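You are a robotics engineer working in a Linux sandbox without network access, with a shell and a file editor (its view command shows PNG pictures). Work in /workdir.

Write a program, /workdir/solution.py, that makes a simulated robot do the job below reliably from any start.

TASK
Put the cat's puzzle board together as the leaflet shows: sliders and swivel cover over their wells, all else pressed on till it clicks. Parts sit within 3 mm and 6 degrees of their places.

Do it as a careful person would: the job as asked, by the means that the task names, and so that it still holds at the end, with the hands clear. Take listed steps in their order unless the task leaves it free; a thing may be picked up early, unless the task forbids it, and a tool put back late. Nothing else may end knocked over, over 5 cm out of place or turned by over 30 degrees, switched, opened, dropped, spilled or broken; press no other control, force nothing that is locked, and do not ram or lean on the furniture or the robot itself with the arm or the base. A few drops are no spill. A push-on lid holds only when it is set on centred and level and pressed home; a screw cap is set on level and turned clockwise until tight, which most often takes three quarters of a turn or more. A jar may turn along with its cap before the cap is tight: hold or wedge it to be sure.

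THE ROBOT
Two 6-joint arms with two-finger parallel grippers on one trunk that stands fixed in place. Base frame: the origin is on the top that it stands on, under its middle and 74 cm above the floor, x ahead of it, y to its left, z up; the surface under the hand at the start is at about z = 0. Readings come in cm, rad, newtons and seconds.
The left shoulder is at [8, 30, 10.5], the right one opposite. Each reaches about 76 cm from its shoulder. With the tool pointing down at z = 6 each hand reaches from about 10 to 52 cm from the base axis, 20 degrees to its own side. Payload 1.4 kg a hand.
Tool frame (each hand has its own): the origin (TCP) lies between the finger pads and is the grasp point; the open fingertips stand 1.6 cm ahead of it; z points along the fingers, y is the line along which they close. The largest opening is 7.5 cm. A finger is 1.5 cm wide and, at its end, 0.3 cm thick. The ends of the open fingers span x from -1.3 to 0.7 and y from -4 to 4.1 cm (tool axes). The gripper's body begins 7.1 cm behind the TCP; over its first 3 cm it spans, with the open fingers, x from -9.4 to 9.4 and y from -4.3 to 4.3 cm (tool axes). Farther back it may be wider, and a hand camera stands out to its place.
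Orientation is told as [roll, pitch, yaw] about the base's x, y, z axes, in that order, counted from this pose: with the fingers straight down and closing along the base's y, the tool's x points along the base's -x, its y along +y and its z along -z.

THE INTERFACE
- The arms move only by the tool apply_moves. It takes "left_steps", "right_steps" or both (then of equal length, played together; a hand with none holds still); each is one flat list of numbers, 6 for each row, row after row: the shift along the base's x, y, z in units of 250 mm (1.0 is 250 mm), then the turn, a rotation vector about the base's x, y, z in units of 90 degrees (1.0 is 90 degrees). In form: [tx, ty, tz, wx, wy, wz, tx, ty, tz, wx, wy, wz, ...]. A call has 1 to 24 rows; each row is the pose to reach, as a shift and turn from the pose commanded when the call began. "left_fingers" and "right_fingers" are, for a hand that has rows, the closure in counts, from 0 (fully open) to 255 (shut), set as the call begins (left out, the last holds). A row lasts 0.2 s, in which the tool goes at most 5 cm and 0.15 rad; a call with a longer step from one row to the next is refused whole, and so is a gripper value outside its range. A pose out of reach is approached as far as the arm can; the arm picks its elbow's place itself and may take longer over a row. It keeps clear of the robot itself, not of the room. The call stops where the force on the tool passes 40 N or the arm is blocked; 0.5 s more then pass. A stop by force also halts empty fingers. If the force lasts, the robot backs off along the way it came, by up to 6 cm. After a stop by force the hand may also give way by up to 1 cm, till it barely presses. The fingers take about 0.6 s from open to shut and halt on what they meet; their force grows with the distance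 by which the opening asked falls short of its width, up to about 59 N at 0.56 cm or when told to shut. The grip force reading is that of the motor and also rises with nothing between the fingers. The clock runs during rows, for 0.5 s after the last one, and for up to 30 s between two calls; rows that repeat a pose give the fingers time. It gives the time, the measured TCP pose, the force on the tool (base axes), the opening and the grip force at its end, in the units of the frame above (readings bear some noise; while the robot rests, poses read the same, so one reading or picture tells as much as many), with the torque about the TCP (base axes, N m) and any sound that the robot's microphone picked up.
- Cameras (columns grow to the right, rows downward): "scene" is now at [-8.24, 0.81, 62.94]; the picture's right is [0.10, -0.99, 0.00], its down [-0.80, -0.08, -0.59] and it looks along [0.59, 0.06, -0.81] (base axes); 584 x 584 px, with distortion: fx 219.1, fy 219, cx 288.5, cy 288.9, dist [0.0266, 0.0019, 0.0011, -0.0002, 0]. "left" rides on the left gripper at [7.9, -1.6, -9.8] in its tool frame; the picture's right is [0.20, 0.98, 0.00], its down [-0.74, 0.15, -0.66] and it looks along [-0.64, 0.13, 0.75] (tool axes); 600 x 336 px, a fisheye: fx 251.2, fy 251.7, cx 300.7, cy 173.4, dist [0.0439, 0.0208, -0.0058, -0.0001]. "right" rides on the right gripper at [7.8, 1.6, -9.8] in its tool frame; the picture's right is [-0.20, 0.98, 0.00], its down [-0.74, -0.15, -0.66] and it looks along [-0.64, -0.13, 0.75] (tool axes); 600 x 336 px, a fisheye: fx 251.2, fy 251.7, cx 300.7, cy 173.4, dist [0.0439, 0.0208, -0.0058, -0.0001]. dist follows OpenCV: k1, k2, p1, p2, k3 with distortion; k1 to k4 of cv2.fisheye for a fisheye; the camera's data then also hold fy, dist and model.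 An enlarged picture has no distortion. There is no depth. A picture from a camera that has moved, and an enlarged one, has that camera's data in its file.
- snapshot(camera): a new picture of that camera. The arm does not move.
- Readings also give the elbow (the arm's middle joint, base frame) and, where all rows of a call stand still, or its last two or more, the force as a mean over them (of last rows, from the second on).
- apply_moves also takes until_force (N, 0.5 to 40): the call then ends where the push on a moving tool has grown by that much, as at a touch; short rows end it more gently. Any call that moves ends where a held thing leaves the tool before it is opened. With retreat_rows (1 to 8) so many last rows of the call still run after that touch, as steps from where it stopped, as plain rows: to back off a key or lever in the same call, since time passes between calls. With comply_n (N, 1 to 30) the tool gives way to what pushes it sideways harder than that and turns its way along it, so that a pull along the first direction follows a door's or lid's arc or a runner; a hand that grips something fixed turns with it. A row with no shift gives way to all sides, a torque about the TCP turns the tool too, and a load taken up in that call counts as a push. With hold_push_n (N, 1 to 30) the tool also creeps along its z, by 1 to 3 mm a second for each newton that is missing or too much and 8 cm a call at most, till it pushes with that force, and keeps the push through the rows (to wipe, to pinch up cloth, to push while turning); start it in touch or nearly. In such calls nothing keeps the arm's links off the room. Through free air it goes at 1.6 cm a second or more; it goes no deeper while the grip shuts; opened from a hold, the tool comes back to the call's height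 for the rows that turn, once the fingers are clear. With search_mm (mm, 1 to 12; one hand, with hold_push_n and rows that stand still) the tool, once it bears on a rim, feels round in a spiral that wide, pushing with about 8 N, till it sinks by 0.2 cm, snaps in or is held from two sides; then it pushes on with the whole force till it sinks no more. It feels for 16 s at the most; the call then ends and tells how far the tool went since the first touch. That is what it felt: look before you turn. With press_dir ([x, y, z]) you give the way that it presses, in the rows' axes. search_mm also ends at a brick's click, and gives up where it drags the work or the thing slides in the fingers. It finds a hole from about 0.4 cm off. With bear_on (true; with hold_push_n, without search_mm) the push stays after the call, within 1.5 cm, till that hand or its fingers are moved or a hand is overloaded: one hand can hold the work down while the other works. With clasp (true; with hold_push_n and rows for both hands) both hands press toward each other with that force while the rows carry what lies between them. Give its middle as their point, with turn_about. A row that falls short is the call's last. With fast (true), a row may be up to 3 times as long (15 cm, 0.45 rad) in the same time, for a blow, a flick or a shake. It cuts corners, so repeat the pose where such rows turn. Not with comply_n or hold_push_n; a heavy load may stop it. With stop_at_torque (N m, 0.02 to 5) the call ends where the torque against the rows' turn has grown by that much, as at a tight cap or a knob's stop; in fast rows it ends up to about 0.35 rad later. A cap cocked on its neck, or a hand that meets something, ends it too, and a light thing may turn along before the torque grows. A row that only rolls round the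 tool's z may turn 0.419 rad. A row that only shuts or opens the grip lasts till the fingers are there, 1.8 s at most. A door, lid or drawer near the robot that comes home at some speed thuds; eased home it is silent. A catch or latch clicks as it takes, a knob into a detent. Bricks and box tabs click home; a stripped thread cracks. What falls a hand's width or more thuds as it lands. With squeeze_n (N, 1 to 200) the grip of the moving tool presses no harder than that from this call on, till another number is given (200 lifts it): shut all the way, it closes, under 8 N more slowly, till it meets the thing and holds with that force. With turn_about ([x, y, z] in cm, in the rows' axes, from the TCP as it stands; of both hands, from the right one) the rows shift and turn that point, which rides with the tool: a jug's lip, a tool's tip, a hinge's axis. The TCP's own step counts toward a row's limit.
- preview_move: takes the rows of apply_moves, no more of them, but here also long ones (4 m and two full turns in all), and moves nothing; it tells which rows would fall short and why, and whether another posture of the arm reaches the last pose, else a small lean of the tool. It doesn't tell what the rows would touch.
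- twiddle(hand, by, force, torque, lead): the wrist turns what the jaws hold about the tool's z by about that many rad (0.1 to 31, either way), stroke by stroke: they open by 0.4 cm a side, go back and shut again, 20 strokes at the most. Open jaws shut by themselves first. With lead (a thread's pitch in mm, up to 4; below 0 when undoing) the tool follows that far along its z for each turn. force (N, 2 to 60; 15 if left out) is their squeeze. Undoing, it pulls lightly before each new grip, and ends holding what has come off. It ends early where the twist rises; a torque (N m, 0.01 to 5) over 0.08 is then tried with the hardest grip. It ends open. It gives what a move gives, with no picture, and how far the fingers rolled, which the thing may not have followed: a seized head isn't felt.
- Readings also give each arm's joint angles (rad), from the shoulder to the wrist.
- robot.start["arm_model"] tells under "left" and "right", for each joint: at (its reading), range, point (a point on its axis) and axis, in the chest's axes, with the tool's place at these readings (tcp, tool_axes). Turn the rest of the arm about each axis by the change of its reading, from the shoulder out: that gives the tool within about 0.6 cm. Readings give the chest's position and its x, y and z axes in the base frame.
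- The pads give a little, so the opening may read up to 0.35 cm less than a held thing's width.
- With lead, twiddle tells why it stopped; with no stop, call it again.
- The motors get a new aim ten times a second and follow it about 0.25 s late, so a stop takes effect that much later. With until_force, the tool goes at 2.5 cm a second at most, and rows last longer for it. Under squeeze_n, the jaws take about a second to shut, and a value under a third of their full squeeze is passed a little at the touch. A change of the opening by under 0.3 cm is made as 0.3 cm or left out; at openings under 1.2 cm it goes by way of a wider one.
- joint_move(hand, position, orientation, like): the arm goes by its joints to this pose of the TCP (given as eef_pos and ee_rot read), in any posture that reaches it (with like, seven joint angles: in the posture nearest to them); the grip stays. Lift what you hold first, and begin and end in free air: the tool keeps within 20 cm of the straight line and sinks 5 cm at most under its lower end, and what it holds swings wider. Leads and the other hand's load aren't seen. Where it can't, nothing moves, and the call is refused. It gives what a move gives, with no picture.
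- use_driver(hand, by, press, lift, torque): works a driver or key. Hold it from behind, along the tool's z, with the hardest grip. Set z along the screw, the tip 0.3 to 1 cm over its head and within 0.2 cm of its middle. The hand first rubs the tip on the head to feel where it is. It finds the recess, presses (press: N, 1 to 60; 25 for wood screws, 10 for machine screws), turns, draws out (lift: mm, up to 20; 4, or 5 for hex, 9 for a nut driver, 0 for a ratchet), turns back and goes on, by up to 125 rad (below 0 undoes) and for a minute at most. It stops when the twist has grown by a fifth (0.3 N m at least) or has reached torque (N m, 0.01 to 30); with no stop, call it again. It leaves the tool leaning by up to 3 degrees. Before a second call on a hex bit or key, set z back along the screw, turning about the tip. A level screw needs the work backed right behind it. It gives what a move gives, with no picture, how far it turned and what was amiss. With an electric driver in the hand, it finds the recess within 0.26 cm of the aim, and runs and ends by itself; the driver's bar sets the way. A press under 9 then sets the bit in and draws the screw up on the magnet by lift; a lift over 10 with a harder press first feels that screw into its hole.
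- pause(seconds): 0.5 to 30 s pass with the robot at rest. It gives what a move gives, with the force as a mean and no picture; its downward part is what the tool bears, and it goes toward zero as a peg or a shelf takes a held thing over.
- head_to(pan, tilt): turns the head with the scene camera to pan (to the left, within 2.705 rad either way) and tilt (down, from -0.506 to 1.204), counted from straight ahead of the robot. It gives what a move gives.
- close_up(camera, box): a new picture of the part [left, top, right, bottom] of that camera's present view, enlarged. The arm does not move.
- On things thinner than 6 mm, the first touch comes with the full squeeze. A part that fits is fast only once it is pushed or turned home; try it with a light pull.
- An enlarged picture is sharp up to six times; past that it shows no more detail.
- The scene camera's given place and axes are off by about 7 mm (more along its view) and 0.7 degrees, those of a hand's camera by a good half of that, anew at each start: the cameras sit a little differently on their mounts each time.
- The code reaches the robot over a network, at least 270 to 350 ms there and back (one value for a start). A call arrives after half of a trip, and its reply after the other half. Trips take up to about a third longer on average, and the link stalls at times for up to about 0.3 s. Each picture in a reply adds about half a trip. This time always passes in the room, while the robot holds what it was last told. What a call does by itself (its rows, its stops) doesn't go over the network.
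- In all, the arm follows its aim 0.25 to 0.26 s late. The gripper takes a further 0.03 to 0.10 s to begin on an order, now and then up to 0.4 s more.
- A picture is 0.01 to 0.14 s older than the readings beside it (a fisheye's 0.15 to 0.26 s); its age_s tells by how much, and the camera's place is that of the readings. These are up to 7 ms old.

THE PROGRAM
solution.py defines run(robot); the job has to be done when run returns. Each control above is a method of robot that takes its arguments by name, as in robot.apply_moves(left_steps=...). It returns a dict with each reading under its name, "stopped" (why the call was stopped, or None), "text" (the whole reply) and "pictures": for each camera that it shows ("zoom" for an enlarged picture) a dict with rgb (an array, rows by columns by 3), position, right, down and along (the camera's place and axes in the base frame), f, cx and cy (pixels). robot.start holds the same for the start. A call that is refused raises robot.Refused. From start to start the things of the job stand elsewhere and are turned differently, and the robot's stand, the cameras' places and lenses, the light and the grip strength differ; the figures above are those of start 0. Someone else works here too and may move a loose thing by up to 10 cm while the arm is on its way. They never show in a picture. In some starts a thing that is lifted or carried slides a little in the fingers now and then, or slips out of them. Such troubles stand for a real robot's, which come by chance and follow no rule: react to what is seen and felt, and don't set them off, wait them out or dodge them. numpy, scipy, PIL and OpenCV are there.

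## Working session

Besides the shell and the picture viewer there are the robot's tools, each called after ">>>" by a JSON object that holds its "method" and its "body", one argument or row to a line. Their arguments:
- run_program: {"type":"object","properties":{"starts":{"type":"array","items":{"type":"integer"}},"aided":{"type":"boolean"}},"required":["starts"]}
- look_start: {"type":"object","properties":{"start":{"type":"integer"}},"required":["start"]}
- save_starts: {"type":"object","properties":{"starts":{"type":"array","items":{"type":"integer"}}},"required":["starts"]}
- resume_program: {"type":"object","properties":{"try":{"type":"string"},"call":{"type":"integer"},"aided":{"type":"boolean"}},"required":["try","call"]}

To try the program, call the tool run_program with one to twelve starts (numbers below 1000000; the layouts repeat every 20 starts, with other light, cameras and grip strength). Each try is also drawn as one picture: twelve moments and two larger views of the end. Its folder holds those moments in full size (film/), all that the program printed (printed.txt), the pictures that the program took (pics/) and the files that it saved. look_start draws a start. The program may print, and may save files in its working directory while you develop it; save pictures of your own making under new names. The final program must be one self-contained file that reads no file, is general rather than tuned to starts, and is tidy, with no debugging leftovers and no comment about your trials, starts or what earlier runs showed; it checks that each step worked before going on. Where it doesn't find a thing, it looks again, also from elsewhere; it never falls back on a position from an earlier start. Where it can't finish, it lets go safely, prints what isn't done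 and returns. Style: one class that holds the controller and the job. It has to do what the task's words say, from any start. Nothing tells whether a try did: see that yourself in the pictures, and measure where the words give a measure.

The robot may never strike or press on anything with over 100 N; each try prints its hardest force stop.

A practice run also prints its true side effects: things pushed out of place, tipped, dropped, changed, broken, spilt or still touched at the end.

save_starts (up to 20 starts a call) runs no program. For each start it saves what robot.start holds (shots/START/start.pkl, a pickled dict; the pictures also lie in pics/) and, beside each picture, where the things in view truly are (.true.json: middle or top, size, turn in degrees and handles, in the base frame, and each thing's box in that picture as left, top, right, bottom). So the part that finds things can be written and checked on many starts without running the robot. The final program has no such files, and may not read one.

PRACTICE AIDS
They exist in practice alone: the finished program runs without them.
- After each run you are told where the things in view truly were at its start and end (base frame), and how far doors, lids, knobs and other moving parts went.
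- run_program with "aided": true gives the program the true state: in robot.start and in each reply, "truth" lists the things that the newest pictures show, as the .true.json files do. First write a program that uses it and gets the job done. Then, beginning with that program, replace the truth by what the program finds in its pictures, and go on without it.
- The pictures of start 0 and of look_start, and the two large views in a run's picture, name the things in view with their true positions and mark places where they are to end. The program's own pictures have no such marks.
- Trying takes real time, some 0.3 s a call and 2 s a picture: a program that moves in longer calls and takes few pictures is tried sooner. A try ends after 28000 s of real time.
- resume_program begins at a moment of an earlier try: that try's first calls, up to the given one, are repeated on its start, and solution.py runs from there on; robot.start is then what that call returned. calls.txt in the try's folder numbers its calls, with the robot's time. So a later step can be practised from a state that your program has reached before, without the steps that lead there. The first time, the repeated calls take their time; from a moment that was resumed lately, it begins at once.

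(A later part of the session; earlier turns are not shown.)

>>> {"method": "run_program", "body": {
  "starts": [0,6,9,3],
  "aided": true
}}

```text
start 0: the program ran to its end; ended at 1989 s after 1356 calls; force stops 0; side effects: none; picture: runs/013_start0/film.png
truly, at the start (base frame, cm): cat puzzle base middle [27.6, 8.8, 2.0], turned -90.0 degrees; green slider middle [36.3, -15.2, 2.3], turned 124.0 degrees; green slider middle [21.5, -24.7, 2.2], turned -24.0 degrees; yellow swivel cover middle [31.5, -28.0, 2.3], turned -90.0 degrees; teal treat pot middle [22.2, 39.8, 3.0], turned -148.0 degrees; yellow treat pot middle [47.0, 46.1, 2.9], turned -52.0 degrees; orange treat pot middle [38.2, 31.3, 2.5], turned 75.0 degrees; purple peg middle [33.1, 46.0, 1.7], turned -34.0 degrees; purple peg middle [42.8, 39.1, 1.7], turned -94.0 degrees; purple peg middle [34.3, 38.1, 1.7], turned -12.0 degrees; red stop block middle [45.5, -16.5, 1.9], turned -136.0 degrees; blue tunnel middle [45.9, -30.3, 3.5], turned 71.0 degrees; black pin cap middle [23.6, -33.3, 1.8], turned -69.0 degrees; slider board middle [34.0, -23.5, 0.4], turned -90.0 degrees; treat pot board middle [34.0, 37.5, 0.4], turned -90.0 degrees; cat puzzle leaflet middle [60.5, 13.0, 13.3], turned -95.0 degrees
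truly, at the end (base frame, cm): cat puzzle base middle [27.6, 8.8, 2.0], turned -90.0 degrees; green slider middle [20.9, 21.6, 3.3], turned 179.0 degrees; green slider middle [20.9, 15.5, 3.3], turned -90.0 degrees; yellow swivel cover middle [20.4, -2.0, 3.3], turned -90.0 degrees; teal treat pot middle [27.8, 40.4, 3.8], turned -136.0 degrees; yellow treat pot middle [47.0, 46.1, 2.9], turned -52.0 degrees; orange treat pot middle [38.2, 31.3, 2.5], turned 75.0 degrees; purple peg middle [33.1, 46.0, 1.8], turned -34.0 degrees; purple peg middle [42.8, 39.1, 1.8], turned -94.0 degrees; purple peg middle [34.3, 38.1, 1.8], turned -12.0 degrees; red stop block middle [20.8, 9.6, 2.9], turned -90.0 degrees; blue tunnel middle [32.8, -3.0, 4.5], turned 89.0 degrees; black pin cap middle [20.4, -5.0, 4.0], turned 5.0 degrees; treat pot board middle [34.0, 37.5, 0.4], turned -90.0 degrees
setback the teal pot isn't down in its seat
setback the teal pot doesn't go into its seat
setback the teal pot doesn't go into its seat
setback the teal pot doesn't go into its seat
setback the teal pot doesn't go into its seat
setback the teal pot doesn't go into its seat
setback the teal pot doesn't go into its seat
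setback the teal pot doesn't go into its seat
setback the teal pot doesn't go into its seat
setback the teal pot doesn't go into its seat
setback the teal pot doesn't go into its seat
setback the teal pot doesn't go into its seat
not done: teal pot, yellow pot, orange pot, peg, peg, peg

start 6: the program ran to its end; ended at 650 s after 356 calls; force stops 8, the hardest at 54 N; side effects: puzzle slider is still touched; picture: runs/013_start6/film.png
truly, at the start (base frame, cm): cat puzzle base middle [34.9, 3.2, 2.0], turned -90.0 degrees; green slider middle [40.3, -27.8, 2.3], turned 180.0 degrees; green slider middle [33.9, -29.0, 2.3], turned -173.0 degrees; yellow swivel cover middle [27.6, -39.6, 2.1], turned -78.0 degrees; teal treat pot middle [36.6, 31.4, 3.0], turned 163.0 degrees; yellow treat pot middle [25.7, 32.8, 2.9], turned 5.0 degrees; orange treat pot middle [50.2, 42.0, 2.5], turned 76.0 degrees; purple peg middle [46.4, 29.9, 1.7], turned -83.0 degrees; purple peg middle [40.9, 38.3, 1.7], turned 1.0 degrees; purple peg middle [34.1, 38.0, 1.7], turned 102.0 degrees; red stop block middle [51.3, -17.7, 1.7], turned 140.0 degrees; blue tunnel middle [37.2, -38.7, 3.1], turned 102.0 degrees; black pin cap middle [25.8, -30.6, 1.0], turned 82.0 degrees; treat pot board middle [39.0, 32.5, 0.4], turned -90.0 degrees; slider board middle [39.0, -28.5, 0.4], turned -90.0 degrees; cat puzzle leaflet middle [66.5, 1.4, 13.3], turned -87.0 degrees
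truly, at the end (base frame, cm): cat puzzle base middle [34.9, 3.2, 2.0], turned -90.0 degrees; green slider middle [12.2, 13.1, 36.3], turned 65.0 degrees; green slider middle [28.1, 7.6, 3.3], turned -90.0 degrees; yellow swivel cover middle [27.6, -39.6, 2.1], turned -77.0 degrees; teal treat pot middle [36.6, 31.4, 3.0], turned 163.0 degrees; yellow treat pot middle [25.7, 32.8, 2.9], turned 5.0 degrees; orange treat pot middle [50.2, 42.0, 2.5], turned 76.0 degrees; purple peg middle [46.4, 29.9, 1.7], turned -83.0 degrees; purple peg middle [40.9, 38.3, 1.7], turned 1.0 degrees; purple peg middle [34.1, 38.0, 1.7], turned 102.0 degrees; red stop block middle [51.3, -17.7, 1.7], turned 140.0 degrees; blue tunnel middle [37.2, -38.7, 3.1], turned 102.0 degrees; black pin cap middle [25.8, -30.6, 1.0], turned 82.0 degrees
setback the slider isn't down in its seat
setback the base isn't seen where it was
setback the fingers are held up above the slider
setback the base isn't seen where it was
setback the slider doesn't go into its seat
setback the slider doesn't go into its seat
setback the slider can't be set down as it is held
setback the slider can't be set down as it is held
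setback the slider can't be set down as it is held
setback the slider can't be set down as it is held
setback the slider can't be set down as it is held
setback the slider can't be set down as it is held
while withdrawing: the slider can't be set down as it is held
while withdrawing: the slider can't be set down as it is held
while withdrawing: the slider can't be set down as it is held
not done: slider, slider, stop block, swivel cover, pin cap, tunnel, teal pot, yellow pot, orange pot, peg, peg, peg

start 9: the program ran to its end; ended at 835 s after 340 calls; force stops 0; side effects: none; picture: runs/013_start9/film.png
truly, at the start (base frame, cm): cat puzzle base middle [37.3, 6.7, 2.0], turned -95.0 degrees; green slider middle [28.0, -24.1, 2.3], turned -107.0 degrees; green slider middle [38.5, -17.5, 2.3], turned -90.0 degrees; yellow swivel cover middle [36.5, -28.0, 2.3], turned -90.0 degrees; teal treat pot middle [37.8, 36.6, 3.0], turned -40.0 degrees; yellow treat pot middle [25.8, 36.6, 2.9], turned -145.0 degrees; orange treat pot middle [47.0, 32.5, 2.5], turned -90.0 degrees; purple peg middle [54.7, 37.0, 1.0], turned -176.0 degrees; purple peg middle [35.0, 46.4, 1.7], turned -17.0 degrees; purple peg middle [42.9, 46.2, 1.7], turned 174.0 degrees; red stop block middle [44.6, -19.8, 1.9], turned 167.0 degrees; blue tunnel middle [51.7, -28.2, 3.1], turned -5.0 degrees; black pin cap middle [41.1, -35.5, 1.0], turned 180.0 degrees; slider board middle [39.0, -23.5, 0.4], turned -90.0 degrees; treat pot board middle [39.0, 37.5, 0.4], turned -90.0 degrees; cat puzzle leaflet middle [66.3, -2.1, 13.3], turned -89.0 degrees
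truly, at the end (base frame, cm): cat puzzle base middle [37.3, 6.7, 2.0], turned -95.0 degrees; green slider middle [31.1, 13.9, 3.3], turned -95.0 degrees; green slider middle [31.6, 20.0, 3.3], turned -95.0 degrees; yellow swivel cover middle [29.2, -3.6, 3.3], turned -95.0 degrees; teal treat pot middle [37.8, 36.6, 3.0], turned -40.0 degrees; yellow treat pot middle [25.8, 36.6, 2.9], turned -145.0 degrees; orange treat pot middle [47.0, 32.5, 2.5], turned -90.0 degrees; purple peg middle [54.7, 37.0, 1.0], turned -176.0 degrees; purple peg middle [35.0, 46.4, 1.7], turned -17.0 degrees; purple peg middle [42.9, 46.2, 1.7], turned 174.0 degrees; red stop block middle [30.5, 8.0, 2.9], turned -96.0 degrees; blue tunnel middle [51.7, -28.2, 3.1], turned -5.0 degrees; black pin cap middle [41.1, -35.5, 1.0], turned 180.0 degrees
setback the fingers are held up above the pin cap
setback the fingers are held up above the pin cap
setback the fingers are held up above the pin cap
setback the fingers are held up above the pin cap
setback the fingers are held up above the pin cap
setback the fingers are held up above the pin cap
setback the fingers are held up above the pin cap
setback the fingers are held up above the pin cap
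setback the fingers are held up above the pin cap
setback the fingers are held up above the pin cap
setback the fingers are held up above the pin cap
setback the fingers are held up above the pin cap
not done: pin cap, tunnel, teal pot, yellow pot, orange pot, peg, peg, peg

start 3: the program ran to its end; ended at 1442 s after 685 calls; force stops 0; side effects: none; picture: runs/013_start3/film.png
truly, at the start (base frame, cm): cat puzzle base middle [36.8, -6.8, 2.0], turned -92.0 degrees; green slider middle [30.5, -32.5, 2.3], turned -90.0 degrees; green slider middle [38.5, -32.5, 2.3], turned -90.0 degrees; yellow swivel cover middle [28.8, -39.6, 2.3], turned -174.0 degrees; teal treat pot middle [39.0, 17.5, 3.8], turned -90.0 degrees; yellow treat pot middle [28.8, 32.3, 3.2], turned 98.0 degrees; orange treat pot middle [37.7, 32.1, 2.5], turned -151.0 degrees; purple peg middle [45.4, 24.6, 1.7], turned 44.0 degrees; purple peg middle [28.4, 22.3, 1.7], turned -124.0 degrees; purple peg middle [45.4, 30.6, 1.7], turned 95.0 degrees; red stop block middle [47.0, -32.5, 1.9], turned -90.0 degrees; blue tunnel middle [50.2, -43.5, 3.5], turned -82.0 degrees; black pin cap middle [39.2, -25.3, 1.2], turned 88.0 degrees; treat pot board middle [39.0, 22.5, 0.4], turned -90.0 degrees; slider board middle [39.0, -38.5, 0.4], turned -90.0 degrees; cat puzzle leaflet middle [66.9, -9.9, 13.3], turned -88.0 degrees
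truly, at the end (base frame, cm): cat puzzle base middle [36.8, -6.8, 2.0], turned -92.0 degrees; green slider middle [30.5, 6.2, 3.3], turned -1.0 degrees; green slider middle [30.2, 0.1, 3.3], turned -2.0 degrees; yellow swivel cover middle [29.2, -17.4, 3.3], turned -92.0 degrees; teal treat pot middle [15.0, -4.2, 3.0], turned -119.0 degrees; yellow treat pot middle [28.8, 32.3, 3.2], turned 98.0 degrees; orange treat pot middle [37.7, 32.1, 2.5], turned -151.0 degrees; purple peg middle [45.3, 24.7, 1.7], turned 113.0 degrees; purple peg middle [28.3, 22.4, 1.7], turned 167.0 degrees; purple peg middle [45.6, 30.7, 1.7], turned 23.0 degrees; red stop block middle [30.0, -5.8, 2.9], turned -2.0 degrees; blue tunnel middle [41.6, -18.8, 4.5], turned -91.0 degrees; black pin cap middle [29.1, -20.3, 4.0], turned -3.0 degrees; slider board middle [38.8, -38.5, 0.4], turned -91.0 degrees
setback the teal pot can't be set down as it is held
setback the teal pot can't be set down as it is held
setback the teal pot can't be set down as it is held
setback the teal pot can't be set down as it is held
setback the teal pot can't be set down as it is held
setback the teal pot can't be set down as it is held
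setback the teal pot isn't where it was
setback the teal pot can't be set down as it is held
setback the teal pot can't be set down as it is held
setback the teal pot can't be set down as it is held
setback the teal pot can't be set down as it is held
setback the teal pot can't be set down as it is held
not done: teal pot, yellow pot, orange pot, peg, peg, peg
```

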